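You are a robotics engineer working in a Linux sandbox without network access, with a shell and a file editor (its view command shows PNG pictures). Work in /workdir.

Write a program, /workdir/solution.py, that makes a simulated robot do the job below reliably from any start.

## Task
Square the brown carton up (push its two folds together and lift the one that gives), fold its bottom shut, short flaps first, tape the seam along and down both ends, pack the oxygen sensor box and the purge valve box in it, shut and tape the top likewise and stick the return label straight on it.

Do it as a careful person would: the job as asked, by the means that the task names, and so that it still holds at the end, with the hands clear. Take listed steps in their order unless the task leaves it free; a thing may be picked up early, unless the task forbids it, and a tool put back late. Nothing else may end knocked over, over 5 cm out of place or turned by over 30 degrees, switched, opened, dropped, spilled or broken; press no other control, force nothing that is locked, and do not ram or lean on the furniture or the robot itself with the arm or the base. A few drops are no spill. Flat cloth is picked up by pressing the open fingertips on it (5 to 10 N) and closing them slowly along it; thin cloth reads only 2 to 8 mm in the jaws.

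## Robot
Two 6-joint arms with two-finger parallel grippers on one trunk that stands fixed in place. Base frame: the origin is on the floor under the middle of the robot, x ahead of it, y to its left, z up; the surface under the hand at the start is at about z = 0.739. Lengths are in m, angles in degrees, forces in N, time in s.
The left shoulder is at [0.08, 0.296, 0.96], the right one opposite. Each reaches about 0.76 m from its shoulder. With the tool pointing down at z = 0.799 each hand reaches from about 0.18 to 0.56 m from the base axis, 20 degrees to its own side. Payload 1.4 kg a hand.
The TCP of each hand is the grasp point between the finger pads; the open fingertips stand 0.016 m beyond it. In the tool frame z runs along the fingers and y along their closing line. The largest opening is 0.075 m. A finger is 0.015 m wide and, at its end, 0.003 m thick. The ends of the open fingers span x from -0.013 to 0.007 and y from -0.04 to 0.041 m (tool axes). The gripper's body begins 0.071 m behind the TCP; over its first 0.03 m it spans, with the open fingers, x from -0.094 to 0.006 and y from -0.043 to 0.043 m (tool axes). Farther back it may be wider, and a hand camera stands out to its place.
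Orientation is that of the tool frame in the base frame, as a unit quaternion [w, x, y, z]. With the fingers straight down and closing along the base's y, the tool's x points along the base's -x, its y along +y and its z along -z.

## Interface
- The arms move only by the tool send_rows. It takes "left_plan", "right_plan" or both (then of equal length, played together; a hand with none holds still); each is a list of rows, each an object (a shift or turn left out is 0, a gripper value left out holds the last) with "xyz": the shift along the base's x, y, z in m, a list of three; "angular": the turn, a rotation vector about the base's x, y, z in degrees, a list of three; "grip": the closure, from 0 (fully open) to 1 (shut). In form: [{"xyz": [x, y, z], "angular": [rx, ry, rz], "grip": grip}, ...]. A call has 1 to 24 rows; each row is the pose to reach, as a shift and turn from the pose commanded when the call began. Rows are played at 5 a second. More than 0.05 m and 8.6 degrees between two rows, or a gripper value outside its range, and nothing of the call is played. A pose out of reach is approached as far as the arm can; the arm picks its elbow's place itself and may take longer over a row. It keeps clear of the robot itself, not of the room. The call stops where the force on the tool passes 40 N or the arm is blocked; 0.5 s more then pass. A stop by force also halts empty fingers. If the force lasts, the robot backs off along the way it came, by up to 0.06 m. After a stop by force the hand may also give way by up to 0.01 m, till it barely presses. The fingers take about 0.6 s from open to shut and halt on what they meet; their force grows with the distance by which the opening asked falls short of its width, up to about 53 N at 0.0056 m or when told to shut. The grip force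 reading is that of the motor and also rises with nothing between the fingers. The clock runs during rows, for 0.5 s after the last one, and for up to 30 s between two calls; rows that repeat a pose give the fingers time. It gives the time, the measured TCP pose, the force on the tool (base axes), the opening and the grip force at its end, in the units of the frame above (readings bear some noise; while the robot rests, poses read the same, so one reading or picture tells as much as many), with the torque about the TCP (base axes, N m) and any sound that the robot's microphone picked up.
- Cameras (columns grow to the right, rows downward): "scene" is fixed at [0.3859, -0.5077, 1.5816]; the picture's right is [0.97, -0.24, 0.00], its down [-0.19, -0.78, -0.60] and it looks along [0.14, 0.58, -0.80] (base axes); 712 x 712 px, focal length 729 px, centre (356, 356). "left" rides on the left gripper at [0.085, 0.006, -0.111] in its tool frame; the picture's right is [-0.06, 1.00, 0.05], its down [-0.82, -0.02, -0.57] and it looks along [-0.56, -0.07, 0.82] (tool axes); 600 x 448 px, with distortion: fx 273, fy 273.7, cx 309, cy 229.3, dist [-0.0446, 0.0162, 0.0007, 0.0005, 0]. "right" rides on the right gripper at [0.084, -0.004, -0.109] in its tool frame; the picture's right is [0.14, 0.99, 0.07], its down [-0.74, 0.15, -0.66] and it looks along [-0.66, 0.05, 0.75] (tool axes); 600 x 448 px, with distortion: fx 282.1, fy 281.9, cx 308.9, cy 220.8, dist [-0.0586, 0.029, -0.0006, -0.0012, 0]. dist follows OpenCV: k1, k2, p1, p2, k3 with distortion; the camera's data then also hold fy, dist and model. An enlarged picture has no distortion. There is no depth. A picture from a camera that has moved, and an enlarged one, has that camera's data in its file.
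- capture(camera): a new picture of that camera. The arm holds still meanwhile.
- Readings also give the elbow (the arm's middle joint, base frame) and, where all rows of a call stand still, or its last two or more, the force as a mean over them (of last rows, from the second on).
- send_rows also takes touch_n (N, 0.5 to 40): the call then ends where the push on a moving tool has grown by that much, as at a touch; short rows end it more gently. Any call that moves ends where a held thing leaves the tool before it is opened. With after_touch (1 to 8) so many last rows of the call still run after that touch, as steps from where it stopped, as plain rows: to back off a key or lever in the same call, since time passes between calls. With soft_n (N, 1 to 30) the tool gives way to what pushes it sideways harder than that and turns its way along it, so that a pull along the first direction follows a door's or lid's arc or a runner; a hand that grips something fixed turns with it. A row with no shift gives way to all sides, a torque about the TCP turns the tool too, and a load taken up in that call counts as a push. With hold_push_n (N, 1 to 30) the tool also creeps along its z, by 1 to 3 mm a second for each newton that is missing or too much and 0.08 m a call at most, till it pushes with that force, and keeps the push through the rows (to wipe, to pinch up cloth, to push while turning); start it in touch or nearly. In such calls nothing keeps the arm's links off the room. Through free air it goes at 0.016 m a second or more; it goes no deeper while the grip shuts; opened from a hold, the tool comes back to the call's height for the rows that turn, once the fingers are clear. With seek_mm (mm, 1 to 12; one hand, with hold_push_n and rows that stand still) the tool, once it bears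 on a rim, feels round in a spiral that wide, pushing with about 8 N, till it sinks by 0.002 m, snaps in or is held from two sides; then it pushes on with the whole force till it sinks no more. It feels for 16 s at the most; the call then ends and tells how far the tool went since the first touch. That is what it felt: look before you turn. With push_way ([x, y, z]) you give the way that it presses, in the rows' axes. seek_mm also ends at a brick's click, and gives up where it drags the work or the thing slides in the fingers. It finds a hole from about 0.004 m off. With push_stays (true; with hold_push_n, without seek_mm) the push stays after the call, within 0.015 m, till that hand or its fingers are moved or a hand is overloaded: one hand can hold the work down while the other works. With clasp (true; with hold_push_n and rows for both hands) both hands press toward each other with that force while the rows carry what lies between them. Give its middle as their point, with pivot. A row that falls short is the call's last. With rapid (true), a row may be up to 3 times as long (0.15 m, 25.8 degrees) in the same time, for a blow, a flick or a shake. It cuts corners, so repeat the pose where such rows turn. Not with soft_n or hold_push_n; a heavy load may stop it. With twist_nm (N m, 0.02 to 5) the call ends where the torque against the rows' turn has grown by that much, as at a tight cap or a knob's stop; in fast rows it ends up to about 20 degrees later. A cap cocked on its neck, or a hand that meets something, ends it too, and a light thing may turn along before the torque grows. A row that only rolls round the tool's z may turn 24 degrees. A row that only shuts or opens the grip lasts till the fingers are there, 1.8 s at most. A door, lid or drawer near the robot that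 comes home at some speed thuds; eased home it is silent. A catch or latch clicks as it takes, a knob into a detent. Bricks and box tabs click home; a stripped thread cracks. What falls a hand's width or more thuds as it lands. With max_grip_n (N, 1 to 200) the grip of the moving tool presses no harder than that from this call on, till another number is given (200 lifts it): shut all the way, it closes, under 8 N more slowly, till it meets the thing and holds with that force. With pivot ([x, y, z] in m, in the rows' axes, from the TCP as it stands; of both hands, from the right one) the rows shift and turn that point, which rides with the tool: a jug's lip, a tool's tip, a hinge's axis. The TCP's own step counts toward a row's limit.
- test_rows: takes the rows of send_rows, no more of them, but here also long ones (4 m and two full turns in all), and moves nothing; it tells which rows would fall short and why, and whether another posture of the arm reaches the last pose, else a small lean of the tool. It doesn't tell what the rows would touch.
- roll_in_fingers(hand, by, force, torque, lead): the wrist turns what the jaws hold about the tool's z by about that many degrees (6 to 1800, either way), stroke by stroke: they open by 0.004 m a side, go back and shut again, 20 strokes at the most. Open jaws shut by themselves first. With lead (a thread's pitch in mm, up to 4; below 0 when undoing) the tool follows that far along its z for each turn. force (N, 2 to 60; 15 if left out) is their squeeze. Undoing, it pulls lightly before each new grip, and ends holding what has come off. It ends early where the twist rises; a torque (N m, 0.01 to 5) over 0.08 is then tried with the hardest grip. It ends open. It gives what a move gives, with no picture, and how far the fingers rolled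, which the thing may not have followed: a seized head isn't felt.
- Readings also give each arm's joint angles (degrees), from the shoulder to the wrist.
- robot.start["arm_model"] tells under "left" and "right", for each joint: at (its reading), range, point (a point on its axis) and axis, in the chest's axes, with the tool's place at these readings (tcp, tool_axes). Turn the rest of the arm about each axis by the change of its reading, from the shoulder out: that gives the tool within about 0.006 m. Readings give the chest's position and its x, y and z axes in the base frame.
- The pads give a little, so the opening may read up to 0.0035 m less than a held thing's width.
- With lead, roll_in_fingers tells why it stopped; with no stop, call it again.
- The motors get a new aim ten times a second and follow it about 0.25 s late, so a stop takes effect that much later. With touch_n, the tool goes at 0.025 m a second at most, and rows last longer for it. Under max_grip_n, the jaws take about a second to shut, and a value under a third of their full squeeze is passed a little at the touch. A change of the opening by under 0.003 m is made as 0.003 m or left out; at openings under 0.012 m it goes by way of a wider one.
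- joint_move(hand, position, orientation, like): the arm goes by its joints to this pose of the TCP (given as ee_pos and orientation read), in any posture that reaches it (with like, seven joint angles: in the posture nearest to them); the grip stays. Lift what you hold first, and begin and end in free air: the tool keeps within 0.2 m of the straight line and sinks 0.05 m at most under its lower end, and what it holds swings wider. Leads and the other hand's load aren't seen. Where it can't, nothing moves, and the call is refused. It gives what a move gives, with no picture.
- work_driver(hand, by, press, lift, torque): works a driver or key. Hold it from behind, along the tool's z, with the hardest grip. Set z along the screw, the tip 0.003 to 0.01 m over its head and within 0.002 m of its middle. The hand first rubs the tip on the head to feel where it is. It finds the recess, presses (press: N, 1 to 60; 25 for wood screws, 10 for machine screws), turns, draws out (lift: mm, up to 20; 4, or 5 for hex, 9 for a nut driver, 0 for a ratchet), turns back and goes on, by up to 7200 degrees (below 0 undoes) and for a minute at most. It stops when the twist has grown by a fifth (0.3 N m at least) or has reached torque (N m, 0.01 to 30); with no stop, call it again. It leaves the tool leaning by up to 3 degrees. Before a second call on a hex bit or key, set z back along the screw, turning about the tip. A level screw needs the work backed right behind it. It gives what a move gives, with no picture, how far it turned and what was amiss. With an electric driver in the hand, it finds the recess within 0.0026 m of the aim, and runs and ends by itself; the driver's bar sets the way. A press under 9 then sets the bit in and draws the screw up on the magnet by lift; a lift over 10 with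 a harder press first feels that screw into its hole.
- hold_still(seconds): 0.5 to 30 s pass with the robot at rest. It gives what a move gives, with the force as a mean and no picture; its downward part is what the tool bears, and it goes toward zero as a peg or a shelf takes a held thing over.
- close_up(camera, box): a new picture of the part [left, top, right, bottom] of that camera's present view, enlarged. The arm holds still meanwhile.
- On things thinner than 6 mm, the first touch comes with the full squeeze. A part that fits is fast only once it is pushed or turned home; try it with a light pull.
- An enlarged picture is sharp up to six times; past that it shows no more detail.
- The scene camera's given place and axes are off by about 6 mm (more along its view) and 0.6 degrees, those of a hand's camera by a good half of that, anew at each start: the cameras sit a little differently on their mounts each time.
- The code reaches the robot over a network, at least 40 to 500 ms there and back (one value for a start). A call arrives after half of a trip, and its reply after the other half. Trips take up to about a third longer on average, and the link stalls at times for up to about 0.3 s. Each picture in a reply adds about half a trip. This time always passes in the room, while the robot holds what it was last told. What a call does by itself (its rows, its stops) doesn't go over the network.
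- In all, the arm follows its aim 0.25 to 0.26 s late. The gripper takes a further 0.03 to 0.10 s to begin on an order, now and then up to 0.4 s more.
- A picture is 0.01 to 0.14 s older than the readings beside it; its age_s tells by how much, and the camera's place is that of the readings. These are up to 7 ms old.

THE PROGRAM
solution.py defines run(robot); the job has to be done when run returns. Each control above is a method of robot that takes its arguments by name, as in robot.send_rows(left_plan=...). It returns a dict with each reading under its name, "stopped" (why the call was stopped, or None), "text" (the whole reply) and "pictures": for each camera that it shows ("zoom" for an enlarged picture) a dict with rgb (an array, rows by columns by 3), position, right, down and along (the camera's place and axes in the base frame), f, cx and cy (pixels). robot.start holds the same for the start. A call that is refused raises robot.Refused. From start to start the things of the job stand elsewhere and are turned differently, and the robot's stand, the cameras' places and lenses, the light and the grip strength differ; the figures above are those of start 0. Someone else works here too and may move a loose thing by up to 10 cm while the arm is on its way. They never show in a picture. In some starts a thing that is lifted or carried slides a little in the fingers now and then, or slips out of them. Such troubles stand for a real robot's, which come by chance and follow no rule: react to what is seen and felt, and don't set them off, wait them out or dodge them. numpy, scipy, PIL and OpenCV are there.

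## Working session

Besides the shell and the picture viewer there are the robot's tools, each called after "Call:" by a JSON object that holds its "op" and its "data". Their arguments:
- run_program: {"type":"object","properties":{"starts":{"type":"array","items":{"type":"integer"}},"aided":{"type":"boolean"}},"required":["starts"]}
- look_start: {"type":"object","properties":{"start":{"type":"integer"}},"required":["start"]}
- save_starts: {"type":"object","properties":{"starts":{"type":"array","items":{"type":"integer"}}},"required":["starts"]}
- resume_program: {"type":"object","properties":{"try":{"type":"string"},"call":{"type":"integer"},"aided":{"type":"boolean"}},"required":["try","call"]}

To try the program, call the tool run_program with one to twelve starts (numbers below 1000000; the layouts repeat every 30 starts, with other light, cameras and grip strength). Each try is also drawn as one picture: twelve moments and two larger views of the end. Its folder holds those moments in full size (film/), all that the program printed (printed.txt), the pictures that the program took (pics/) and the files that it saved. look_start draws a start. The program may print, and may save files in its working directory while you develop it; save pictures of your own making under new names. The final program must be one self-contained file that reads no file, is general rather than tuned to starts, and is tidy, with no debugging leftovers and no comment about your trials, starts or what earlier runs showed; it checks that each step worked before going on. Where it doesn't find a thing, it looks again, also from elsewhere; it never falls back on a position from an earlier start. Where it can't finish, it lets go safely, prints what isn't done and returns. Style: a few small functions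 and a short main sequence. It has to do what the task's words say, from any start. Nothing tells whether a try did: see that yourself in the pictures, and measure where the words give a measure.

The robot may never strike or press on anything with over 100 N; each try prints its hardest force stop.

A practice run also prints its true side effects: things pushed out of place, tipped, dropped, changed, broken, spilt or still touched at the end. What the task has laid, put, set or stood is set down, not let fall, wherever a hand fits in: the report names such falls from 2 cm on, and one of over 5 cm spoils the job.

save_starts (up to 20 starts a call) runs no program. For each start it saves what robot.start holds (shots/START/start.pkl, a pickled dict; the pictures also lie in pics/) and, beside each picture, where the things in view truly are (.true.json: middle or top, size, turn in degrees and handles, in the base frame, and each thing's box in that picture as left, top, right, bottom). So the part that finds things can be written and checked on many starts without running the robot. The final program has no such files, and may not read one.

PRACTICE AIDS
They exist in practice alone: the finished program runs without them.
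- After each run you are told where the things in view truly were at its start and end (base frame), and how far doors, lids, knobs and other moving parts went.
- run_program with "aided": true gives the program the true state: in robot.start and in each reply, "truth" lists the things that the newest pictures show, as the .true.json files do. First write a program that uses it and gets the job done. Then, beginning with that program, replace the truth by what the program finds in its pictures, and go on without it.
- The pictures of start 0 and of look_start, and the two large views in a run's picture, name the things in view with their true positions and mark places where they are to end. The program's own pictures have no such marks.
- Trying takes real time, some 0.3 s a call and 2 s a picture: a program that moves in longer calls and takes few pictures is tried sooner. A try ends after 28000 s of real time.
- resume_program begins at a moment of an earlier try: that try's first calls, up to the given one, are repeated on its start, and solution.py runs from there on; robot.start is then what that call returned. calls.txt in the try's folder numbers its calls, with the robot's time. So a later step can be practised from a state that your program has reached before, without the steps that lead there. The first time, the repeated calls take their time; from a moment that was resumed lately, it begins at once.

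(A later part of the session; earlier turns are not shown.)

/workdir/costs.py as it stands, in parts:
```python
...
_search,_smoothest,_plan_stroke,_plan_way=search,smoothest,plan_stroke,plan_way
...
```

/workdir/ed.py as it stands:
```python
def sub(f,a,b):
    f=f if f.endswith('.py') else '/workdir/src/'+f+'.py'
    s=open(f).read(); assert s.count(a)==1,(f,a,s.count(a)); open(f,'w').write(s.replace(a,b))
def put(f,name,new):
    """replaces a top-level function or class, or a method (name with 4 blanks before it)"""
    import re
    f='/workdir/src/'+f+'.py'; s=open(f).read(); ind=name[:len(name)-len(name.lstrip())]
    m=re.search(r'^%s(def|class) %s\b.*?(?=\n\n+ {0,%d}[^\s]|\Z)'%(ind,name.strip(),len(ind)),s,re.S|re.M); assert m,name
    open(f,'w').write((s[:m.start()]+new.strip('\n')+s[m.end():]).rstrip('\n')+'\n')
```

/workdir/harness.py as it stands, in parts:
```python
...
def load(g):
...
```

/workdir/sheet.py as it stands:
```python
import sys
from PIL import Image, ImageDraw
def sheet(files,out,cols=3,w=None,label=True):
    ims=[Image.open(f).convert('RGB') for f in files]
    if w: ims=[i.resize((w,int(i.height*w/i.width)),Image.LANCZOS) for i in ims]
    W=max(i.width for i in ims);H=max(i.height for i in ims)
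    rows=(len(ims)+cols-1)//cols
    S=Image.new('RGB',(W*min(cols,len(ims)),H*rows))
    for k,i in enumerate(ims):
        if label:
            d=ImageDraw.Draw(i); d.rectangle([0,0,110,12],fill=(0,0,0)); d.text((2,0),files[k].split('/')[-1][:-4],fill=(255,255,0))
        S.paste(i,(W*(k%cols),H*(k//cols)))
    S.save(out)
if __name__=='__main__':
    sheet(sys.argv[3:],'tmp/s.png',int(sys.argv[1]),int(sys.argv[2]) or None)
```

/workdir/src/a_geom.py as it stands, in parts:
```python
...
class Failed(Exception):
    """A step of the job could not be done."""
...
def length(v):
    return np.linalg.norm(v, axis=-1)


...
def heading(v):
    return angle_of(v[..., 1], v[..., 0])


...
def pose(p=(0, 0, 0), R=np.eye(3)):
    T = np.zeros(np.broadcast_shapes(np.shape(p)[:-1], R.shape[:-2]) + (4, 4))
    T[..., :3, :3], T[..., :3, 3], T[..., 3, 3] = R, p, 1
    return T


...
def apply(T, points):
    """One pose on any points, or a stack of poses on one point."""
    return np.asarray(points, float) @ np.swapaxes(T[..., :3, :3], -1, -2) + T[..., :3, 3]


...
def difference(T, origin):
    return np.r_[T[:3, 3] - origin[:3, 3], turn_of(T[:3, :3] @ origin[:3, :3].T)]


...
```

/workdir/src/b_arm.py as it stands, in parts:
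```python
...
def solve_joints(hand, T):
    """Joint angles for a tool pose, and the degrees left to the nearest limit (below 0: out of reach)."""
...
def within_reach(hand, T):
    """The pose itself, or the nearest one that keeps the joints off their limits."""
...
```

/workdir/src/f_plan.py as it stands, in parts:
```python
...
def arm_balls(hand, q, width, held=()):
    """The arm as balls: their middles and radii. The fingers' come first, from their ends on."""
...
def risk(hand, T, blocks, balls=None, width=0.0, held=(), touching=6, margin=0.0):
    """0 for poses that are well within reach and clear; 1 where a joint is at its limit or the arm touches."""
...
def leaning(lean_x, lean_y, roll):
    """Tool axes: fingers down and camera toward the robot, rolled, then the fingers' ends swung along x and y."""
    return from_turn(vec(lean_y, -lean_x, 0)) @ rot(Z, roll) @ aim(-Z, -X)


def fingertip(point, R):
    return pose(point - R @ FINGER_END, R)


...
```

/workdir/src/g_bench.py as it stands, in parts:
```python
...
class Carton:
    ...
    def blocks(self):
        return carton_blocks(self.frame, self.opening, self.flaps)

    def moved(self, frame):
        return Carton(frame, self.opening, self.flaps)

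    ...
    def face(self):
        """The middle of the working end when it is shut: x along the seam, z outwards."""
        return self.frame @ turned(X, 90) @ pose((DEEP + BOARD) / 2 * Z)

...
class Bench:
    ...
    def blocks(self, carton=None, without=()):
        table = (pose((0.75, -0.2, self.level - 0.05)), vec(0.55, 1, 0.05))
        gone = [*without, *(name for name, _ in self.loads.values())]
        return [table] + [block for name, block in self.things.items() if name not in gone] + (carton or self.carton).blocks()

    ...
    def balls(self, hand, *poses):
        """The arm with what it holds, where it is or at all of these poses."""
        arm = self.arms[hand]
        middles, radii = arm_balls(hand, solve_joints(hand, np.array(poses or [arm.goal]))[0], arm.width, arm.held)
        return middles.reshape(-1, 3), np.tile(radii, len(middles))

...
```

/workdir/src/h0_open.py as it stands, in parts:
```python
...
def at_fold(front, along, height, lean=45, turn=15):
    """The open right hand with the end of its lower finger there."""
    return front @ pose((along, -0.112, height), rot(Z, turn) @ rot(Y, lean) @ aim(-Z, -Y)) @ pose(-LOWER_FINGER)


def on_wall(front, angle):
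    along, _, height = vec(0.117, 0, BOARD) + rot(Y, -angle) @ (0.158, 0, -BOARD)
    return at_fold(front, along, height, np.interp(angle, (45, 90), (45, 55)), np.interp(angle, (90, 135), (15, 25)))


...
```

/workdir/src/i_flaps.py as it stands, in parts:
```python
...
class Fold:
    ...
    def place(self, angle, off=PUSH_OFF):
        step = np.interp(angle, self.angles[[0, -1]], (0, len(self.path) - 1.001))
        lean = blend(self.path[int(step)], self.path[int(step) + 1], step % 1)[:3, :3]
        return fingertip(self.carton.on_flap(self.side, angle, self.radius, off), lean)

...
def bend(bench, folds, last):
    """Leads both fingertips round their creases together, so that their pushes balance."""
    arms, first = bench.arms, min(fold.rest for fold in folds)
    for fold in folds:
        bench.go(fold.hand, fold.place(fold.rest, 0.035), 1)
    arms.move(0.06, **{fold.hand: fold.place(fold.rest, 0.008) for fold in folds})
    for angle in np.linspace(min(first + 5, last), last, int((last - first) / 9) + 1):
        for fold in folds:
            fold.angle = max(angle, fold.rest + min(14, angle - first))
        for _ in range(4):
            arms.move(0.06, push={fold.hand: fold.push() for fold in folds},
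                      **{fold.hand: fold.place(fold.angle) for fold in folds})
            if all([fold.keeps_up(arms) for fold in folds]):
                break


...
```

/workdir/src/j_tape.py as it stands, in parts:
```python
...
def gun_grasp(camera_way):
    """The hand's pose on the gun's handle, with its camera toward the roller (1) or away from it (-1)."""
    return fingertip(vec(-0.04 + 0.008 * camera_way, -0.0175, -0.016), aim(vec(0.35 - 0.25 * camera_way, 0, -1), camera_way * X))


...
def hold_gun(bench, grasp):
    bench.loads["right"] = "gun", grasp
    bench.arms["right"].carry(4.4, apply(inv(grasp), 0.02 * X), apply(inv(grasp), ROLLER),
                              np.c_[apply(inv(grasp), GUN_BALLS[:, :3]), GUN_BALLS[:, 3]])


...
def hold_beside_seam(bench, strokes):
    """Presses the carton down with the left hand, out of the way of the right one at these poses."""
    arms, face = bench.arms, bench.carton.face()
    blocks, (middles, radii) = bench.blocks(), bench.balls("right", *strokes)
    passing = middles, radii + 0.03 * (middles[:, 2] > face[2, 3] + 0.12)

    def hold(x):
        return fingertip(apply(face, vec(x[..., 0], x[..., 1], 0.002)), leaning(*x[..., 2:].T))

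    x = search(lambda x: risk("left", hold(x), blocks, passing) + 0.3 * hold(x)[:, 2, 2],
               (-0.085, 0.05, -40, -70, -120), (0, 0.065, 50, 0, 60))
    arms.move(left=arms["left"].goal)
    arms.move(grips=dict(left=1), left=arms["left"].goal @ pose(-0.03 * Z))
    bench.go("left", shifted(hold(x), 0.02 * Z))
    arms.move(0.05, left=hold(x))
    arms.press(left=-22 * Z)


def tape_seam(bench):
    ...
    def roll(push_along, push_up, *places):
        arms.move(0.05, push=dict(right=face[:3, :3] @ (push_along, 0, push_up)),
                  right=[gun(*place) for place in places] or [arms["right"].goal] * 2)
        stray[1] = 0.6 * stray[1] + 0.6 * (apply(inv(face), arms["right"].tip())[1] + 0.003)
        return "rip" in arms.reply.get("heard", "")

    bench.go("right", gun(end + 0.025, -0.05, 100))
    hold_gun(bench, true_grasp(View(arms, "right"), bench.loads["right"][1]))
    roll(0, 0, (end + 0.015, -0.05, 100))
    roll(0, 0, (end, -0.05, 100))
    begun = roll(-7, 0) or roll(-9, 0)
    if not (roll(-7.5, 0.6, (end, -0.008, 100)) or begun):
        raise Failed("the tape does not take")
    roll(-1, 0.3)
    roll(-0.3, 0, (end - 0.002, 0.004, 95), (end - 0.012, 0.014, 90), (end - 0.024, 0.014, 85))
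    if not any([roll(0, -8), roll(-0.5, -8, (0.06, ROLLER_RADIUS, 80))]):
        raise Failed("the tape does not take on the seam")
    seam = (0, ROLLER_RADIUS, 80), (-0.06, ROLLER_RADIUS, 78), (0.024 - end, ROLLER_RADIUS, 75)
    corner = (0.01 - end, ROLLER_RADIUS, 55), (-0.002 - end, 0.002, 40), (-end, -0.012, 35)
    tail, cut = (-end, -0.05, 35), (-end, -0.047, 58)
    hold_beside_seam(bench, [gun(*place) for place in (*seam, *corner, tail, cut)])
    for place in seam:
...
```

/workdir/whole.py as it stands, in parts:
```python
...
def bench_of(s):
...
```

```bash
cd /workdir && cat costs.py | cut -c1-220; grep -H 'cost hold_beside' runs/11[5-9]_*/trace.txt runs/12*/trace.txt | sed 's/runs.//; s/.trace.txt//' | cut -c1-120; cat src/h0_open.py; cat tmp/vw.py; cat tmp/t3.py | head -20
```

```text
# logs the costs of plans through cost_note(where, value)
import sys
def where(k=2):
    f=sys._getframe(k)
    while f.f_code.co_name in('<lambda>','<listcomp>','<dictcomp>'): f=f.f_back
    return f.f_code.co_qualname.split('.')[0 if f.f_code.co_name=='__init__' else -1] if hasattr(f.f_code,'co_qualname') else f.f_code.co_name
def cost_note(what,hand,value):
    if value>0.5: tr('cost',what,hand,'%.2f'%value)
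_search,_smoothest,_plan_stroke,_plan_way=search,smoothest,plan_stroke,plan_way
def search(cost,*a):
    x=_search(cost,*a); w=where()
    if w not in('plan_way','look','edge'): cost_note(w,x.round(2),float(cost(x[None])[0]))
    return x
def plan_stroke(hand,points,scenes,wish,*a):
    P=_plan_stroke(hand,points,scenes,wish,*a); r=[float(risk(hand,T,*s)) for T,s in zip(P,scenes)]; k=int(np.argmax(r)); cost_note(where(),hand+' %d/%d'%(k,len(r))+why(hand,P[k],*scenes[k]).split(']')[1],r[k]); return P
def plan_way(hand,start,goal,blocks,balls,width,held=()):
    P=_plan_way(hand,start,goal,blocks,balls,width,held); r=risk(hand,np.array(P[:-1]),blocks,balls,width,held,0)
    if r.max()>0.8: cost_note('way<'+where(3),hand+' %d/%d '%(r.argmax(),len(r))+why(hand,P[r.argmax()],blocks,balls,width,held,0).split(']')[1],r.max())
    return P
118_start2:5[253] cost hold_beside_seam [ -0.08   0.06  13.31 -61.41 -59.37] 2.04
118_start2:10[490] cost hold_beside_seam [ -0.08   0.06  11.91 -58.52 -26.2 ] 0.88
118_start3:5[243] cost hold_beside_seam [ -0.08   0.06  15.99 -57.33 -42.86] 2.22
118_start4:5[291] cost hold_beside_seam [ -0.08   0.06  15.71 -57.8  -44.32] 2.35
118_start4:10[549] cost hold_beside_seam [ -0.08   0.06   8.34 -59.69 -43.66] 0.97
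118_start5:5[272] cost hold_beside_seam [ -0.08   0.06  14.24 -58.26 -54.76] 2.36
118_start5:5[360] cost hold_beside_seam [ -0.08   0.06  17.73 -63.8  -23.84] 0.97
118_start5:10[598] cost hold_beside_seam [ -0.08   0.06  11.12 -61.67 -38.59] 1.05
119_start10:5[253] cost hold_beside_seam [ -0.08   0.06  15.88 -60.73 -37.11] 2.95
119_start10:10[496] cost hold_beside_seam [ -0.08   0.06  15.07 -59.71 -26.87] 1.43
119_start2:5[320] cost hold_beside_seam [ -0.08   0.06  15.37 -60.36 -44.07] 5.69
119_start2:5[420] cost hold_beside_seam [ -0.08   0.06  19.5  -56.79 -29.19] 6.28
119_start2:10[675] cost hold_beside_seam [ -0.08   0.06  10.84 -58.99 -31.85] 0.84
119_start3:5[271] cost hold_beside_seam [ -0.08   0.06  15.19 -59.02 -47.48] 2.24
119_start3:10[503] cost hold_beside_seam [ -0.08   0.06  12.7  -59.92 -35.34] 0.90
119_start7:5[252] cost hold_beside_seam [ -0.08   0.06  17.78 -57.97 -27.27] 2.83
119_start7:10[494] cost hold_beside_seam [ -0.08   0.06  15.83 -60.94 -31.94] 1.25
119_start8:5[236] cost hold_beside_seam [ -0.08   0.06  15.61 -56.61 -41.82] 2.41
119_start8:10[477] cost hold_beside_seam [ -0.08   0.06  14.12 -59.51 -28.59] 0.91
119_start9:5[258] cost hold_beside_seam [ -0.08   0.06  20.76 -67.9  -15.26] 3.65
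122_start9:10[549] cost hold_beside_seam [ -0.08   0.06  15.48 -60.11 -30.75] 1.16


# ---------------------------------------------------- squaring the carton up

LOWER_FINGER, FINGER_CORNER = FINGER_END - 0.025 * Y, FINGER_END + 0.007 * X


def slide_carton(bench, goal):
    """Presses a fingertip of either hand on the flat carton and slides it."""
    arms, paths, beside, down = bench.arms, {}, None, dict(left=-5 * Z, right=-5 * Z)
    frames = [blend(bench.carton.frame, goal, share) for share in np.linspace(0, 1, 4)]
    for hand in HANDS:
        points = [apply(frame, (-0.13 * SIDE[hand], -0.01, 0.003)) for frame in frames]
        paths[hand] = plan_stroke(hand, points, [(bench.blocks(), beside)] * 4, lambda T, k: 1 + T[:, 2, 2], 25)
        beside = bench.balls(hand, *paths[hand])
    for hand in HANDS:
        bench.go(hand, shifted(paths[hand][0], 0.03 * Z), 1)
    arms.move(0.05, **{hand: paths[hand][0] for hand in HANDS})
    arms.press(**down)
    arms.move(0.06, 20, push=down, **paths)
    ends = {hand: path[-1] for hand, path in paths.items()}
    for _ in range(2):
        lags = {hand: (apply(T, FINGER_END) - arms[hand].tip()) * (1, 1, 0) for hand, T in ends.items()}
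        arms.move(0.06, push=down, **{hand: shifted(arms[hand].goal, lag) for hand, lag in lags.items()})
    arms.move(0.06, **ends)
    arms.move(**{hand: shifted(T, 0.04 * Z) for hand, T in ends.items()})
    bench.carton = bench.carton.moved(goal)
    bench.see_carton()


def on_ledge(front, across, height, lean=30):
    """The shut left hand with the corner of its fingers there."""
    return front @ pose((0.03, across, height), rot(X, lean) @ rot(Y, -26) @ rot(Z, 6) @ aim(-Z, -X)) @ pose(-FINGER_CORNER)


def at_fold(front, along, height, lean=45, turn=15):
    """The open right hand with the end of its lower finger there."""
    return front @ pose((along, -0.112, height), rot(Z, turn) @ rot(Y, lean) @ aim(-Z, -Y)) @ pose(-LOWER_FINGER)


def on_wall(front, angle):
    along, _, height = vec(0.117, 0, BOARD) + rot(Y, -angle) @ (0.158, 0, -BOARD)
    return at_fold(front, along, height, np.interp(angle, (45, 90), (45, 55)), np.interp(angle, (90, 135), (15, 25)))


def opening_risk(bench, front):
    """0 where the hands have room to square the carton up, and the left one has the table under it."""
    poses = dict(left=[on_ledge(front, -0.152, 0, 16), on_ledge(front, -0.135, 0)],
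                 right=[on_wall(front, angle) for angle in (0, 20, 45)])
    return np.maximum(0, 3 - bench.inside(apply(front, (0.03, -0.14, 0))) / 0.012) ** 2 \
        + sum(risk(hand, bench.arms[hand].as_read(T), [], margin=0.01) for hand in HANDS for T in poses[hand])


def hold_ledge(bench):
    """Presses the left fingertip on the strip by which the lower flap juts out; gives the table's height as it feels."""
    arms, front = bench.arms, bench.carton.front()
    bench.go("left", on_ledge(front, -0.152, 0.03, 16), 1)
    arms.move(0.05, left=on_ledge(front, -0.152, -0.004, 16))
    arms.press(left=-5 * Z)
    front[2, 3] = arms["left"].tip()[2]
    arms.move(left=[on_ledge(front, -0.15, height, 16) for height in (0.02, 0.02, 0.0085)])
    arms.move(0.03, left=on_ledge(front, -0.124, 0.0085, 16))
    arms.move(0.005, 15, push=dict(left=front[:3, :3] @ (0, 1, -8)), left=on_ledge(front, -0.124, 0.005, 16))
    arms.move(0.005, 15, push=dict(left=front[:3, :3] @ (0, 2, -12)), left=on_ledge(front, -0.124, 0.005))
    arms.press(left=front[:3, :3] @ (0, 2, -18))
    return front[2, 3]


def raise_walls(bench):
    """Holds the lower layer down by the ledge of its flap, pushes the right fold at the left one and lifts it, and
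    holds it well past upright until the creases have set, so that the carton springs back to square."""
    arms, front, first = bench.arms, bench.carton.front(), bench.carton.opening
    arms["left"].carry(end=FINGER_CORNER)
    arms["right"].carry(end=LOWER_FINGER)
    table = hold_ledge(bench)
    bench.go("right", at_fold(front, 0.305, 0.03), 1 / 3)
    arms.move(0.04, push=dict(right=-1.5 * Z), right=at_fold(front, 0.303, 0.002))
    arms.move(0.03, push=dict(right=-1.5 * Z - 3.5 * front[:3, 0]), right=at_fold(front, 0.285, 0.002))
    for angles in ((5,), (10, 20, 30, 45)):
        print("ledge", round(1000 * (arms["left"].tip()[2] - table), 1))
        if abs(arms["left"].tip()[2] - table - 0.003) > 0.002:
            raise Failed("the finger is not on the flap")
        arms.move(0.04, push=dict(right=-3 * front[:3, 0] * (first < 10)),
                  right=[at_fold(front, 0.115 + SHORT * cosd(a), SHORT * sind(a) - 0.004) for a in angles])
    arms.move(0.12, right=[on_wall(front, angle) for angle in range(50, 141, 6)])
    arms.robot.hold_still(seconds=9)
    arms.move(0.12, right=[on_wall(front, angle) for angle in range(135, 40, -10)])
    for arm in arms.values():
        arm.carry()
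    bench.carton = bench.carton.opened(90)
    arms.move(left=on_ledge(front, -0.126, 0.006))
    arms.move(0.08, grips=dict(right=1), left=on_ledge(front, -0.145, 0.04), right=arms["right"].goal)


def square_up(bench):
    bench.see_carton()
    for slack in (0.012, 0.015, 0.02):
        if bench.carton.opening < 10 and not close_to(bench.carton.frame, bench.spots.flat, slack, 300 * slack):
            slide_carton(bench, bench.spots.flat)
    raise_walls(bench)
    bench.see_carton(*(bench.carton.opened(angle) for angle in (2, 25, 55)))
    if bench.carton.opening < 82:
        raise Failed("the carton did not stay open")
import sys,pickle,json,glob; sys.path.insert(0,'/workdir')
import harness,dev; harness.load(globals())
def view(run,n):
    d,B,t=pickle.load(open(f'/workdir/runs/{run}/view_{n}.pkl','rb')); v=View.__new__(View); v.__dict__.update(d); v.maps={}; v.tones=np.log(cv2.GaussianBlur(v.rgb,(0,0),0.7).astype(np.float32)+60)
    return v,Carton(**B['carton']),B,t
def show(ims,cols=2): cv2.imwrite('/workdir/tmp/s.png',np.vstack([np.hstack(ims[i:i+cols]) for i in range(0,len(ims),cols)])[:,:,::-1])
import sys; L=list(map(int,sys.argv[1:])); sys.argv=['x']; __name__='t'
exec(open('/workdir/whole.py').read())
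print=_pr; LIM.update(plan_box=0,plan_rise=0,plan_crease=0)
for s in L:
    B=bench_of(s); clear_boxes(B); park_gun(B); B.withdraw(*HANDS); OUT.clear(); B.carton=Carton(B.spots.packing,90,np.repeat((0,90),4))
    pack(B,'green'); pack(B,'blue'); fold_short_flaps(B); fold_long_flaps(B); print(s,round(2000*B.things['green'][1][0]),*OUT,sep=" | ")
```

```bash
cd /workdir && cat whole.py | cut -c1-240; grep -n "def why" -A8 exp.py | cut -c1-260; cat src/a_geom.py | sed -n '/^def search/,/^def [a-z]*(/p'; sed -n 1,20p src/c2_shapes.py
```

```text
"""dry run of the whole job on recorded layouts: whole.py first last layouts..."""
import os; os.environ['OMP_NUM_THREADS']=os.environ['OPENBLAS_NUM_THREADS']='1'
exec(open('/workdir/off.py').read())
import time,glob
LAY=pickle.load(open('/workdir/cache/lay.pkl','rb')); OUT=[]
exec(open('/workdir/costs.py').read())
LIM={'way':0.9,'choose_spot':1,'free_place':1,'Fold':0.8,'plan_crease':1.5,'plan_box':2,'plan_rise':2,'lead':0.8,'plan_pinch':1,'slide':0.8,'plan_label':1,'hold_b':3.2,'':1}
def cost_note(what,hand,value):
    if value>=[l for k,l in LIM.items() if what.startswith(k)][0]: OUT.append(f"{what} {hand if isinstance(hand,str) or what in('plan_crease','plan_box_grasp') else ''} {value:.1f}")
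Bench.find=lambda *a:None
Bench.see_carton=lambda s,*a:[s.look(h,s.carton.frame[:3,3],vec(*SIDES[0])+0.5*SIDE[h]*Y,0.4) for h in HANDS]
View=lambda *a:None
def _take(s,name,hand,grasp,width,force): s.loads[hand]=name,grasp; s.arms.grip(hand,1-width/0.075)
Bench.take=_take
match_carton=lambda v,c:(1,c); read_flaps=lambda v,c:c; true_grasp=lambda v,g:g; seam_is_taped=lambda B:True
_ledge=hold_ledge
def hold_ledge(B): _ledge(B); return B.arms["left"].tip()[2]-0.003
_play=Arms.play
def play(s,waiting,*a):
    worst=1
    for row in waiting[::2]+waiting[-1:]:
        b=[arm_balls(h,solve_joints(h,row.get(h,s[h].told))[0],s[h].width) for h in HANDS]
        d=length(b[0][0][24:,None]-b[1][0][24:])-b[0][1][24:,None]-b[1][1][24:]; worst=min(worst,d.min())
    if worst<0.012:
        f=sys._getframe(2); OUT.append(f'ARMS {f.f_back.f_code.co_name}:{f.f_back.f_lineno}/{f.f_code.co_name} {1000*worst:.0f}')
    return _play(s,waiting,*a)
Arms.play=play
_pr=print
def print(*a,**k):
    if a[:1]!=('ledge',): _pr(*a,**k)
def bench_of(s):
    C,things,E=LAY[s]; st=dev.start(s%20); R=FakeRobot(st); A=R.A=Arms(R)
    for h in HANDS: A[h].mount=inv(A[h].read)@camera_pose(st['pictures'][h])
    for f in sorted(glob.glob(f'/workdir/runs/1[0-9][0-9]_start{s}/step_0.pkl'))[-1:]:
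        for h,a in pickle.load(open(f,'rb'))[2].items(): A[h].zero,A[h].stand=a['zero'],a['stand']; A[h].goal=A[h].at()
    A.swing(dict(left=1,right=1),**{h:tool_pose(h,vec(*q)) for h,q in zip(HANDS,LOOKOUTS[-1])})
    B=Bench(A,C,E); B.things=dict(things)
    B.things['leaflet']=things['leaflet'][0]@turned(Y,-60)@pose((0.15,0,-0.02)),vec(0.15,0.22,0.02)
    B.things['feeder']=things['label'][0]@pose((0.026,0,-FEEDER[2])),FEEDER; B.spots=Spots(B); return B
if __name__=='__main__':
  for s in map(int,sys.argv[2:]):
    t0=time.time(); OUT.clear(); B=bench_of(s)
    for k,(name,step) in enumerate(STEPS[:int(sys.argv[1])]):
        OUT.append(f'#{k}')
        try: step(B)
        except Failed as e: OUT.append(f'FAILED {e}')
    print(s,'; '.join(OUT).replace('; #',' #').replace('  ',' '),'%.0fs %d calls'%(time.time()-t0,B.arms.robot.n),flush=True)
60:def why(hand,T,blocks,balls=None,width=0.0,held=(),touching=6):
61-    q,spare=solve_joints(hand,T); m,r=arm_balls(hand,q,width,held)
62-    names=['fing']*24+['body']*9+['wrist']*3+['brack']*4+['cam']+['l3']*3+['fore']*4+['elbow']+['upper']*2+['held']*len(held)
63-    o=[]
64-    for tag,bl,ba in (('table',blocks[:1],None),('things',blocks[1:],None),('trunk',TRUNK,None),('arm',[],balls)):
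65-        g=gaps(m,r,bl,ba); k=touching+np.argmin((g/np.clip(r,0.005,0.022))[touching:])
66-        if g[k]<0.6*np.clip(r[k],0.005,0.022): o.append('%s-%s %.0f'%(names[k],tag,1000*g[k]))
67-    return '%s spare %.0f %s'%(q.round().astype(int),spare,' '.join(o))
def search(cost, low, high, count=300, rounds=7):
    """The values between two bounds that cost least: tried at random, then ever closer around the best."""
    dice, low, high = np.random.default_rng(0), np.array(low, float), np.array(high, float)
    tried = dice.uniform(low, high, (2 * count, len(low)))
    for k in range(rounds):
        best = tried[np.argsort(cost(tried))[:12]]
        scatter = dice.normal(size=(count, len(low))) * (high - low) * 0.14 * 0.65 ** k * dice.uniform(0.3, 1, (count, 1))
        tried = np.r_[best, np.clip(best[dice.integers(12, size=count)] + scatter, low, high)]
    return best[0]


# -------------------------------------------------------------------- shapes

BOARD, LONG, SHORT, DEEP, FLAP, SLOT = 0.0035, 0.24, 0.17, 0.101, 0.0865, 0.007
FRONT, RIGHT, BACK, LEFT = range(4)
BOXES = {"green": vec(0.0435, 0.0255, 0.0215), "blue": vec(0.061, 0.0215, 0.0185)}
GUN, FEEDER, LABEL = vec(0.154, 0.063, 0.029), vec(0.059, 0.06, 0.0375), vec(0.057, 0.038, 0.0002)
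GUN_RED = [(pose((-0.0865, -0.0175, 0)), vec(0.064, 0.0095, 0.0147))] \
    + [(pose((0.037, 0.01, 0.026), rot(Z, angle)), vec(0.0375, 0.01, 0.0005)) for angle in range(0, 180, 30)]
LABEL_WHITE = [(pose(-0.0105 * X), vec(0.0485, 0.038, 0.0002))]


def tube_middle(opening):
    """The carton's frame, from the outside of its front wall: x along that wall, y away from the working end, z inwards."""
    return pose(BOARD * Z + SHORT / 2 * vec(cosd(opening), 0, sind(opening)))


def wall_frames(opening):
    """The middle of each wall in the carton's frame: x along the wall, y along the tube, z inwards."""
```

```bash
cd /workdir && cat > tmp/t4.py <<'E'
import sys; L=list(map(int,sys.argv[1:])); sys.argv=['x']; __name__='t'
exec(open('/workdir/whole.py').read())
print=_pr
names=['fing']*24+['body']*9+['wrist']*3+['brack']*4+['cam']+['l3']*3+['fore']*4+['elbow']+['upper']*2+['held%d'%k for k in range(12)]
for s in L:
  B=bench_of(s)
  for spot,fl in ((B.spots.bottom_up,np.repeat((90,0),4)),(B.spots.top_up,np.repeat((90,90),4))):
    B.carton=Carton(spot,90,fl); face=B.carton.face(); end=LONG/2+BOARD+ROLLER_RADIUS
    hold_gun(B,gun_grasp(1)); B.arms['right'].width=0.022
    gun=lambda along,up,raised: face @ pose((along, 0, up), rot(X, 90) @ rot(Z, -raised)) @ pose(-ROLLER) @ gun_grasp(1)
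    seam = (0.06, ROLLER_RADIUS, 80),(0, ROLLER_RADIUS, 80), (-0.06, ROLLER_RADIUS, 78), (0.024 - end, ROLLER_RADIUS, 75)
    corner = (0.01 - end, ROLLER_RADIUS, 55), (-0.002 - end, 0.002, 40), (-end, -0.012, 35)
    tail, cut = (-end, -0.05, 35), (-end, -0.047, 58)
    P=(*seam,*corner,tail,cut); S=[gun(*p) for p in P]
    hold=lambda x: fingertip(apply(face, vec(x[..., 0], x[..., 1], 0.002)), leaning(*x[..., 2:].T))
    print(s,'face',face[:3,3].round(3),round(heading(face[:3,0])))
    def plan(S,lo=(-0.085, 0.05, -40, -70, -120),hi=(0, 0.065, 50, 0, 60)):
        middles,radii=B.balls('right',*S); passing=middles, radii + 0.03 * (middles[:, 2] > face[2, 3] + 0.12); blocks=B.blocks()
        c=lambda x: risk("left", hold(x), blocks, passing) + 0.3 * hold(x)[:, 2, 2]
        x=_search(c,lo,hi); return x,c(x[None])[0]
    def tell(x,c):
        q,sp=solve_joints('left',hold(x)); m,r=arm_balls('left',q,0.)
        print('  hold',x.round(3),'%.2f'%c,q.round(),round(sp))
        for p,T in zip(P,S):
            qq,s2=solve_joints('right',T); M,R=B.balls('right',T); d=length(m[:,None]-M)-r[:,None]-R; i,j=np.unravel_index(d.argmin(),d.shape)
            print('     ',np.round(p,3),qq.round(),round(s2),names[i],names[j],round(1000*d.min()),'z',round(1000*(M[j,2]-face[2,3])))
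    tell(*plan(S[1:]))
    for lo,hi in (((-0.1,0.05,-60,-80,-170),(0.1,0.075,80,60,170)),((-0.1,-0.075,-60,-80,-170),(0.1,-0.05,80,60,170))):
      for a in (1,3):
        x,c=plan(S[a:],lo,hi); print('   from',a,x.round(3),'%.2f'%c)
E
python3 tmp/t4.py 2
```

```text
2 face [ 0.425 -0.105  0.915] -53
  hold [ -0.085   0.064  17.73  -54.822 -29.69 ] 2.26 [-25.  19. 112.   2.  39. -12.] 49
      [ 0.06   0.012 80.   ] [ 12. -15. 128. -17. -25. -13.] 47 fing held11 141 z 12
      [ 0.     0.012 80.   ] [ 24. -20. 132. -16. -12. -11.] 43 fing held11 86 z 12
      [-0.06   0.012 78.   ] [ 40. -21. 133. -16.   3. -12.] 42 fing held11 42 z 12
      [-0.112  0.012 75.   ] [ 54. -19. 131. -17.  18. -13.] 44 fing held11 35 z 12
      [-0.126  0.012 55.   ] [ 71.  -8. 129. -25.  37. -32.] 46 body held5 27 z 107
      [-0.138  0.002 40.   ] [ 80.   5. 128. -37.  47. -46.] 41 body held0 24 z 97
      [-0.136 -0.012 35.   ] [ 82.  10. 129. -44.  49. -51.] 39 body held0 22 z 81
      [-0.136 -0.05  35.   ] [ 82.  16. 132. -54.  49. -51.] 34 cam held4 20 z 47
      [-0.136 -0.047 58.   ] [ 71.  -3. 137. -39.  37. -29.] 38 body held4 22 z 71
   from 1 [ -0.1     0.075  16.775 -59.226 -34.789] 1.37
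   from 3 [ -0.1     0.075  16.775 -59.226 -34.789] 1.37
   from 1 [  0.047  -0.052 -48.893 -79.272 -65.725] 15.67
   from 3 [  0.037  -0.054 -49.735 -80.    -73.506] 14.18
2 face [ 0.408 -0.087  0.83 ] -56
  hold [ -0.085   0.065   6.783 -63.334 -53.357] 0.92 [-20.  32. 118. -12.  54.  11.] 34
      [ 0.06   0.012 80.   ] [ 18. -11. 146. -39. -15. -12.] 29 fing held11 142 z 12
      [ 0.     0.012 80.   ] [ 31. -14. 148. -39.  -2. -10.] 27 fing held11 87 z 12
      [-0.06   0.012 78.   ] [ 47. -13. 147. -39.  14. -11.] 28 fing held11 43 z 12
      [-0.112  0.012 75.   ] [ 60.  -7. 143. -40.  27. -12.] 32 fing held11 38 z 12
      [-0.126  0.012 55.   ] [ 75.   8. 135. -46.  44. -31.] 40 body held9 38 z 55
      [-0.138  0.002 40.   ] [ 83.  23. 127. -55.  52. -45.] 33 body held0 36 z 97
      [-0.136 -0.012 35.   ] [ 84.  30. 126. -61.  54. -51.] 27 body held0 31 z 81
      [-0.136 -0.05  35.   ] [ 84.  38. 126. -68.  54. -51.] 20 body held1 30 z 69
      [-0.136 -0.047 58.   ] [ 75.  18. 139. -60.  43. -28.] 28 body held4 30 z 71
   from 1 [ -0.1     0.075  14.567 -57.604 -23.046] 0.23
   from 3 [ -0.1     0.075  14.567 -57.604 -23.046] 0.23
   from 1 [  -0.034   -0.058  -31.604  -59.15  -153.814] 17.07
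   from 3 [ -0.045  -0.05  -15.068 -65.827 -53.705] 14.75
```

```bash
cd /workdir && ls runs/119_start2/view_3* && cat > tmp/t5.py <<'E'
exec(open('/workdir/tmp/t4.py').read().split('for s in L:')[0])
v,Bd,t=pickle.load(open('/workdir/runs/119_start2/view_341.pkl','rb'))
B=bench_of(2); B.carton=Carton(**Bd['carton']); B.things=Bd['things']; g=Bd['loads']['right'][1]
print(difference(g,gun_grasp(1)).round(3), B.carton.flaps, difference(B.carton.frame,B.spots.bottom_up).round(3))
face=B.carton.face(); end=LONG/2+BOARD+ROLLER_RADIUS
hold_gun(B,g); B.arms['right'].width=0.022
gun=lambda along,up,raised: face @ pose((along, 0, up), rot(X, 90) @ rot(Z, -raised)) @ pose(-ROLLER) @ g
exec('if 1:\n'+'\n'.join(l for l in open('/workdir/tmp/t4.py').read().split('\n')[10:] if 'gun=lambda' not in l))
E
python3 tmp/t5.py; python3 sheet.py 2 700 $(ls runs/119_start2/film/0[4-7]*.png)
```

```text
runs/119_start2/view_304.pkl
runs/119_start2/view_306.pkl
runs/119_start2/view_312.pkl
runs/119_start2/view_341.pkl
runs/119_start2/view_348.pkl
runs/119_start2/view_349.pkl
runs/119_start2/view_351.pkl
runs/119_start2/view_354.pkl
runs/119_start2/view_356.pkl
runs/119_start2/view_359.pkl
runs/119_start2/view_373.pkl
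runs/119_start2/view_374.pkl
runs/119_start2/view_39.pkl
[ 0.001 -0.001 -0.005 -0.    -0.57   0.   ] [90. 90. 90. 90.  0.  0.  0.  0.] [-0.048  0.072  0.     0.     0.    -5.2  ]Traceback (most recent call last):
  File "/workdir/tmp/t5.py", line 8, in <module>
    exec('if 1:\n'+'\n'.join(l for l in open('/workdir/tmp/t4.py').read().split('\n')[10:] if 'gun=lambda' not in l))
    ~~~~^^^^^^^^^^^^^^^^^^^^^^^^^^^^^^^^^^^^^^^^^^^^^^^^^^^^^^^^^^^^^^^^^^^^^^^^^^^^^^^^^^^^^^^^^^^^^^^^^^^^^^^^^^^^^
  File "<string>", line 7, in <module>
NameError: name 's' is not defined. Did you mean: 'S'?
```

```bash
cd /workdir && cat src/h_turn.py src/k_pack.py
```

```text
# -------------------------------------------------------- turning the carton

SCOOP = 18.0


def slickness(T, push):
    """0 where the shut fingers press that way with the rubber edge of one pad."""
    along, across, straight = (push @ T[:, :3, :3]).T
    return (along / 0.55) ** 4 + np.maximum(0, 1 - abs(across) / 0.3) ** 2 + (1 - straight)


def lead_carton(bench, pin, *legs):
    """Takes the carton between two fingertips, on a line through `pin`, and leads it through lists of frames."""
    arms, frames = bench.arms, np.array(sum(legs, [bench.carton.frame]))
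    scenes = [(bench.blocks(bench.carton.moved(frame)),) for frame in frames]
    inward = {hand: SIDE[hand] * frames[:, :3, 0] for hand in HANDS}
    paths = {hand: plan_stroke(hand, apply(frames, pin - SIDE[hand] * (LONG / 2 + BOARD + 0.002) * X), scenes,
                               lambda T, k: slickness(T, inward[hand][k]), 25) for hand in HANDS}

    def tips_at(k, gap=0.0):
        return {hand: shifted(paths[hand][k], -gap * inward[hand][k]) for hand in HANDS}

    for hand, T in tips_at(0, 0.02).items():
        bench.go(hand, T, 1)
    arms.move(0.05, **tips_at(0))
    done = 0
    for count in (1, *map(len, legs)):
        done += count
        arms.move(0.08, push={hand: 8 * inward[hand][done - 1] for hand in HANDS},
                  **{hand: paths[hand][done - count:done] for hand in HANDS})
        if (arms["right"].tip() - arms["left"].tip()) @ inward["left"][done - 1] < LONG - 0.008:
            break
    arms.move(**tips_at(done - 1))
    arms.move(0.08, **tips_at(done - 1, 0.03))
    bench.carton = bench.carton.moved(frames[done - 1]).at_height(bench.level)
    bench.see_carton(*bench.carton.tumbled())


def shift_carton(bench, goal):
    lead_carton(bench, np.zeros(3), [blend(bench.carton.frame, goal, share) for share in (0.25, 0.5, 0.75, 1)])


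def roll_carton(bench):
    """Lifts the carton beside its middle, so that it swings by a quarter turn, and sets it down."""
    middle = bench.carton.balance()
    *rising, end = (bench.carton.tipped(angle, middle).frame for angle in (-27, -54, -90))
    lead_carton(bench, middle + 0.058 * end[2, :3], rising + [shifted(end, 0.06 * Z)], [end])


def plan_pinch(bench, goal):
    """Poses that scoop up the edge of the lying carton's upper flap and tip the carton over its far edge."""
    carton, edge = bench.carton, vec(0, -DEEP / 2 - FLAP, (SHORT + BOARD) / 2)
    end, heel = carton.moved(goal), -edge - FLAP * sind(carton.flaps[4]) * Y
    _, ahead, below = carton.balance() - edge - 0.028 * Y
    raised, leant = carton.tipped(-angle_of(ahead, -below), edge), end.tipped(32, heel)
    stages = [carton.tipped(-SCOOP, edge), raised] \
        + [carton.moved(blend(raised.frame, leant.frame, share)).at_height(bench.level + 0.03) for share in (0, 0.5, 1)] \
        + [leant, end.tipped(16, heel), end]

    def poses(x):
        grasp = fingertip(edge + vec(x[..., 2], 0.028, 0), rot(Z, x[..., 0]) @ aim(Y, X) @ rot(Z, 180 * (x[..., 1] > 0)))
        path = [stage.frame @ grasp for stage in stages]
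        return [shifted(path[0], apply(carton.frame, edge) - apply(stages[0].frame, edge))] + path + [path[-1] @ pose(-0.05 / cosd(x[..., :1]) * Z)]

    def cost(x):
        return sum(risk("left", T, blocks, None, 0.03, (), 24) for T, blocks in zip(poses(x), scenes)) + (x[:, 0] / 150) ** 2 + (x[:, 2] / 0.06) ** 2

    scenes = [bench.blocks(stage) for stage in [carton] + stages + [end]]
    x = search(cost, (-65, -1, -0.03), (65, 1, 0.03), 80, 5)
    return poses(x)


def stand_on_end(bench, goal):
    """Stands the lying carton up, with the end that faces the robot on top."""
    arms, carton = bench.arms, bench.carton
    if carton.stands():
        return
    path = plan_pinch(bench, goal)
    slope = carton.frame[:3, :3] @ rot(X, -SCOOP)
    ready = shifted(path[0], 0.014 * slope[:, 2])
    bench.withdraw("right")
    bench.go("left", shifted(ready, -0.05 * slope[:, 1]), 0.35)
    arms.move(0.08, left=[ready, shifted(ready, 0.025 * Z)])
    arms.move(0.08, grips=dict(left=1), left=shifted(path[0], 0.06 * Z))
    arms.move(0.1, 30, left=path[1:6])
    arms.move(0.08, 25, left=path[6:-1] + [shifted(path[-2], 0.022 * Z)] * 6 + [path[-2]])
    arms.grip("left", 0.6)
    arms.move(left=path[-1])
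    bench.carton = carton.moved(goal)
    bench.see_carton(carton)
    if not bench.carton.stands():
        raise Failed("the carton does not stand on its end")


def turn_over(bench):
    """Lays the carton on its side and then stands it on its bottom."""
    if bench.carton.is_shut():
        bench.carton = bench.carton.reversed()
    for _ in range(7):
        if bench.carton.stands() or close_to(bench.carton.frame, bench.spots.lying, 0.025, 10):
            return stand_on_end(bench, bench.spots.packing)
        if bench.carton.frame[2, 2] > 0.9:
            shift_carton(bench, bench.spots.lying)
        else:
            roll_carton(bench)
    raise Failed("the carton could not be turned over")


# -------------------------------------------------------------------- packing

def box_balls(half, grasp):
    r = half[2] / 2
    middles = [(x, y * (half[1] - r), z * r) for x in np.linspace(r - half[0], half[0] - r, 5) for y in (-1, 1) for z in (-1, 1)]
    return np.c_[apply(inv(grasp), middles), np.full(len(middles), r)]


def box_grasp(half, offset, tilt):
    return fingertip(vec(offset * (half[0] - 0.02), 0, half[2] - 0.019), rot(Y, tilt) @ aim(-Z, X))


def plan_box_grasp(bench, name, place):
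    """A grasp of a box that suits both where it is and where it is to go: the hand's poses on it, here and there,
    and how awkward they are."""
    frame, half = bench.things[name]
    blocks = bench.blocks(without=[name])

    def poses(x):
        offset, tilt, lean, first, second = x.T
        grasp = box_grasp(half, offset, tilt)
        return turned(Z, 180 * (first > 0)) @ turned(X, lean) @ grasp, turned(Z, 180 * (second > 0)) @ grasp

    def cost(x):
        return (x[:, 2] / 12) ** 2 + 0.3 * x[:, 0] ** 2 + sum(
            risk("left", shifted(T @ grasp, up * Z), blocks, None, 2 * half[1] + spare, (), 0) ** 2
            for T, grasp, spare in zip((frame, place), poses(x), (0.02, 0.008)) for up in (0, 0.03))

    x = search(cost, (-1, -35, -18, -1, -1), (1, 35, 18, 1, 1), 200)
    return *poses(x), cost(x[None])[0]


def plan_rise(bench, hand, T, height, width, held=()):
    """Poses that lift the hand out of a narrow place, leaning as the arm's reach asks."""
    blocks, shares = bench.blocks(), np.linspace(0, 1, 7)

    def poses(x):
        return [fingertip(apply(T, FINGER_END) + vec(s * x[..., 0], s * x[..., 1], 0.025 + s * (height - 0.025)),
                          from_turn(s * x[..., 2:]) @ T[:3, :3]) for s in shares]

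    def cost(x):
        return sum(risk(hand, stop, blocks, None, width, held, 0) for stop in poses(x)[1:]) + 0.3 * np.sum((x / bound) ** 2, 1)

    bound = vec(0.08, 0.08, 45, 45, 45)
    x = search(cost, -bound, bound, 120, 6)
    return poses(x)


def move_box(bench, name, place, height):
    """Takes a box and sets it down at a place, coming from that height over it."""
    arms, half, plans = bench.arms, bench.things[name][1], []

    def plan():
        plans.append(plan_box_grasp(bench, name, place))
        return plans[-1][0]

    bench.take(name, "left", bench.reach_for(name, "left", plan, 0.05, 0), 2 * half[1], 20)
    grasp, width = plans[-1][1], 2 * half[1] + 0.008
    arms["left"].carry(1.2, inv(grasp)[:3, 3], balls=box_balls(half, grasp))
    arms.move(0.08, left=shifted(arms["left"].goal, 0.04 * Z))
    rise = plan_rise(bench, "left", place @ grasp, height, width, arms["left"].held)
    bench.go("left", rise[-1])
    arms.move(0.09, 25, left=rise[-2::-1])
    arms.move(0.04, left=place @ grasp)
    bench.release("left", place, width)
    arms.move(0.12, left=rise)


def set_aside(bench, name):
    """Moves a box to a free place, from which the hand can take it as it must for packing."""
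    blocks, grasp = bench.blocks(without=[name]), box_grasp(bench.things[name][1], 0.8, -13)

    def awkward(T):
        return ((length(T[..., :2, 3] - arm_foot("left")[:2]) - 0.38) / 0.12) ** 4 \
            + np.minimum(*(risk("left", T @ pose(0.03 * Z, rot(Z, turn)) @ grasp, blocks, None, 0.07) for turn in (0, 180)))

    move_box(bench, name, free_place(bench, name, 0.065, (0.25, 0.05, -90), (0.56, 0.5, 90), awkward), 0.05)


def clear_boxes(bench):
    """Sets boxes aside that lie where the carton needs room."""
    for name in sorted(BOXES, key=lambda name: -bench.things[name][0][1, 3]):
        if crowding(bench, name, bench.things[name][0], 0.04, False) > 0.7:
            set_aside(bench, name)


def pack(bench, name):
    """Stacks the boxes crosswise in the middle, where the short flaps can swing past them.
    The long flaps are spread first, to make room for the hand."""
    if bench.carton.flaps[BACK] > -18:
        crease(bench, -52, bench.spots.packing, left=BACK, right=FRONT)
    if bench.carton.flaps[BACK] > -18:
        raise Failed("the long flaps do not stay spread")
    half, upper = bench.things[name][1], name == "blue"
    height = half[2] + 2 * bench.things["green"][1][2] * upper
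    place = bench.carton.face() @ pose((0, 0.01 if upper else 0.02, 0.003 - DEEP + height), rot(Z, 90))
    bench.withdraw("right")
    if plan_box_grasp(bench, name, place)[2] > 1.5:
        set_aside(bench, name)
    for _ in range(2):
        move_box(bench, name, place, bench.level + DEEP + FLAP + 0.035 + half[2] - place[2, 3])
        bench.find(name, "left", [bench.look("left", place[:3, 3], Z, 0.33)])
        if close_to(bench.things[name][0], place, 0.012, 8):
            return
    raise Failed(f"the {NAMES[name]} does not lie right in the carton")
```

```bash
cd /workdir && python3 - <<'E'
from ed import *
sub('h0_open','''right=[on_wall(front, angle) for angle in (0, 20, 45)])''','''right=[at_fold(front, 0.305, 0.03), *(on_wall(front, angle) for angle in (0, 20, 45))])''')
sub('h0_open','''        print("ledge", round(1000 * (arms["left"].tip()[2] - table), 1))\n''','')
sub('i_flaps','''bench.go(fold.hand, fold.place(fold.rest, 0.035), 1)''','''bench.go(fold.hand, within_reach(fold.hand, fold.place(fold.rest, 0.035)), 1)''')
sub('j_tape','(-0.085, 0.05, -40, -70, -120), (0, 0.065, 50, 0, 60))','(-0.092, 0.05, -40, -70, -120), (0, 0.068, 50, 0, 60))')
sub('j_tape','''    roll(0, 0, (end, -0.05, 100))
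    begun = roll(-7, 0) or roll(-9, 0)
    if not (roll(-7.5, 0.6, (end, -0.008, 100)) or begun):
        raise Failed("the tape does not take")
''','''    begun = any([roll(0, 0, (end, -0.05, 100)), roll(-7, 0)]) or roll(-8.5, 0)
    if not (roll(-7.5, 0.6, (end, -0.008, 100)) or begun):
        raise Failed("the tape does not take")
    slid = min(0, apply(inv(face), arms["right"].tip())[0] - end + 0.005)
    bench.carton = bench.carton.moved(bench.carton.frame @ pose(1.4 * slid * X))
    face = bench.carton.face()
''')
E
grep -h 'roll:120<130\|roll:1[0-9]*<130' runs/11[89]_*/trace.txt runs/12*/trace.txt | cut -c1-140; grep -h '\[74\]' runs/119_start3/trace.txt | cut -c1-600; grep -n -i 'out of reach' -r runs/119_start3/calls.txt | head -3 | cut -c1-400
```

```text
2[74] ! [74] right hand out of reach, approached as far as the arm can row 1 (row 1: the arm would meet the robot's body; short by 0.005 m and 0.0 degrees)
2[74] . raise_walls:77<square_up:100 off 1 -3 1, 0 0 -1 op 2 fl 0 0 0 0 | -1 4 -2 F -2 1 19 ; -1 -4 24 F 0 0 1 
2[74] ! Trouble: out of reach
```

```bash
cd /workdir && for f in runs/119_*/trace.txt runs/122*/trace.txt; do grep -h 'tape_seam:130' $f | sed 's/.*tape_seam:130//; s/op.*|/|/' | cut -c1-120; done; grep -n 'def __getattr__' -A25 harness.py | cut -c1-200; python3 - <<'E'
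import pickle
L=pickle.load(open('/workdir/runs/119_start3/log.pkl','rb'))
print(type(L),len(L))
E
```

```text
 off 1 -1 -1, 0 0 0 | -2 4 -8 F 0 1 22 ; 0 -1 0 F 4 -6 -7 gun off 1 2 -6, -81 tilt 88 rip
 off 1 -1 0, 0 0 0 | -6 3 -7 F 1 -1 22 ; 1 -2 2 F 6 -5 -6 gun off 1 0 -6, -81 tilt 89 rip
 off -16 18 0, 0 0 1 | 1 1 -5 F 0 -1 21 ; -13 13 -1 F 4 -4 -7 gun off 0 -7 -7, -77 tilt 88 rip
 off -2 4 0, 0 0 -1 | -1 4 -9 F 0 1 22 ; -2 -1 -4 F 7 -5 -6 gun off 1 -5 -7, -80 tilt 89 rip
 off -2 2 0, 0 0 0 | 0 3 -8 F 1 1 22 ; -1 -2 -2 F 4 -6 -7 gun off 2 -5 -7, -80 tilt 88 rip
 off -1 1 1, 0 0 0 | -2 5 -7 F 0 1 22 ; 4 -1 2 F 3 -6 -7 gun off 0 -6 -7, -81 tilt 90 rip
 off 3 0 0, 0 0 0 | 0 3 -8 F 0 0 22 ; 2 0 0 F 4 -5 -6 gun off 4 2 -4, -80 tilt 89 rip
 off 0 -1 1, 0 0 0 | -2 3 -5 F 0 0 22 ; 3 1 1 F 5 -5 -5 gun off 2 1 -5, -81 tilt 89 rip
 off 0 0 0, 0 0 0 | -2 4 -10 F -1 0 21 ; 0 -2 -2 F 5 -4 -6 gun off -2 -1 -6, -80 tilt 89 rip
 off -2 -1 1, 0 0 1 | -3 6 -8 F 0 1 23 ; 2 1 0 F 5 -4 -9 gun off -1 -1 -5, -81 tilt 89 rip
 off 1 -2 -1, 0 0 0 | -1 -1 -4 F -1 1 22 ; 0 1 1 F 2 -4 -7 gun off 0 1 -6, -81 tilt 88 rip
 off -1 0 0, 0 0 0 | -3 0 -3 F 1 -1 21 ; 1 2 2 F 4 -5 -4 gun off 0 0 -6, -80 tilt 89 rip
 off 1 1 -1, 0 0 0 | 0 0 -4 F 1 -2 21 ; 1 0 0 F 1 -4 -6 gun off 2 -1 -6, -81 tilt 89 rip
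 off 0 1 0, 0 0 0 | 0 2 -3 F 0 -1 23 ; 1 3 2 F 5 -5 -6 gun off 1 0 -6, -81 tilt 89 rip
24:    def __getattr__(s,name):
25-        fn=getattr(s.r,name)
26-        def call(**k):
27-            t=time.time(); r=fn(**k); s.n+=1; s.note(r)
28-            pickle.dump(dict(n=s.n,arms={h:dict(a.__dict__) for h,a in s.A.items()} if s.A else None,mem=s.mem,name=name,args=k,dt=time.time()-t,reply={a:b for a,b in r.items() if a!='pictures'},pi
29-            if r.get('stopped'): print(f'[{s.n}] STOPPED',r['stopped'][:150])
30-            for key in r:
31-                if 'reach' in key or 'clear' in key: print(f'[{s.n}]',key,r[key])
32-            if s.hook: s.hook(name,r)
33-            return r
34-        return call
35-def readlog(run):
36-    d=run if str(run).startswith('/') else '/workdir/runs/'+run if isinstance(run,str) else glob.glob(f'/workdir/runs/{int(run):03d}_*')[0]
37-    out=[]
38-    with open(d+'/log.pkl','rb') as f:
39-        while True:
40-            try: out.append(pickle.load(f))
41-            except EOFError: return out
42-def state(R,tag='',cam='scene'):
43-    if cam: R.capture(camera=cam)
44-    T=R.fresh; c=T.get('brown carton',{})
45-    w=[(180-T['brown carton back wall']['now']) if 'back' in n else T[n]['now'] for n in T if n.endswith('wall')]
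46-    f=lambda e:' '.join(f"{n[0].upper()}{T['brown carton %s %s flap'%(n,e)]['now']:.0f}" if 'brown carton %s %s flap'%(n,e) in T else n[0]+'?' for n in ('left','right','front','back'))
47-    print(f'[{R.n}] {tag}: c',c.get('centre'),'yaw',c.get('yaw'),'tilt',c.get('tilt'),'wall',w[:1],'bot',f('bottom'),'top',f('top'))
48-def save(R,**k): pickle.dump(k,open(f'state_{R.n}.pkl','wb'))
49-def restore(run,n):
<class 'dict'> 8
```

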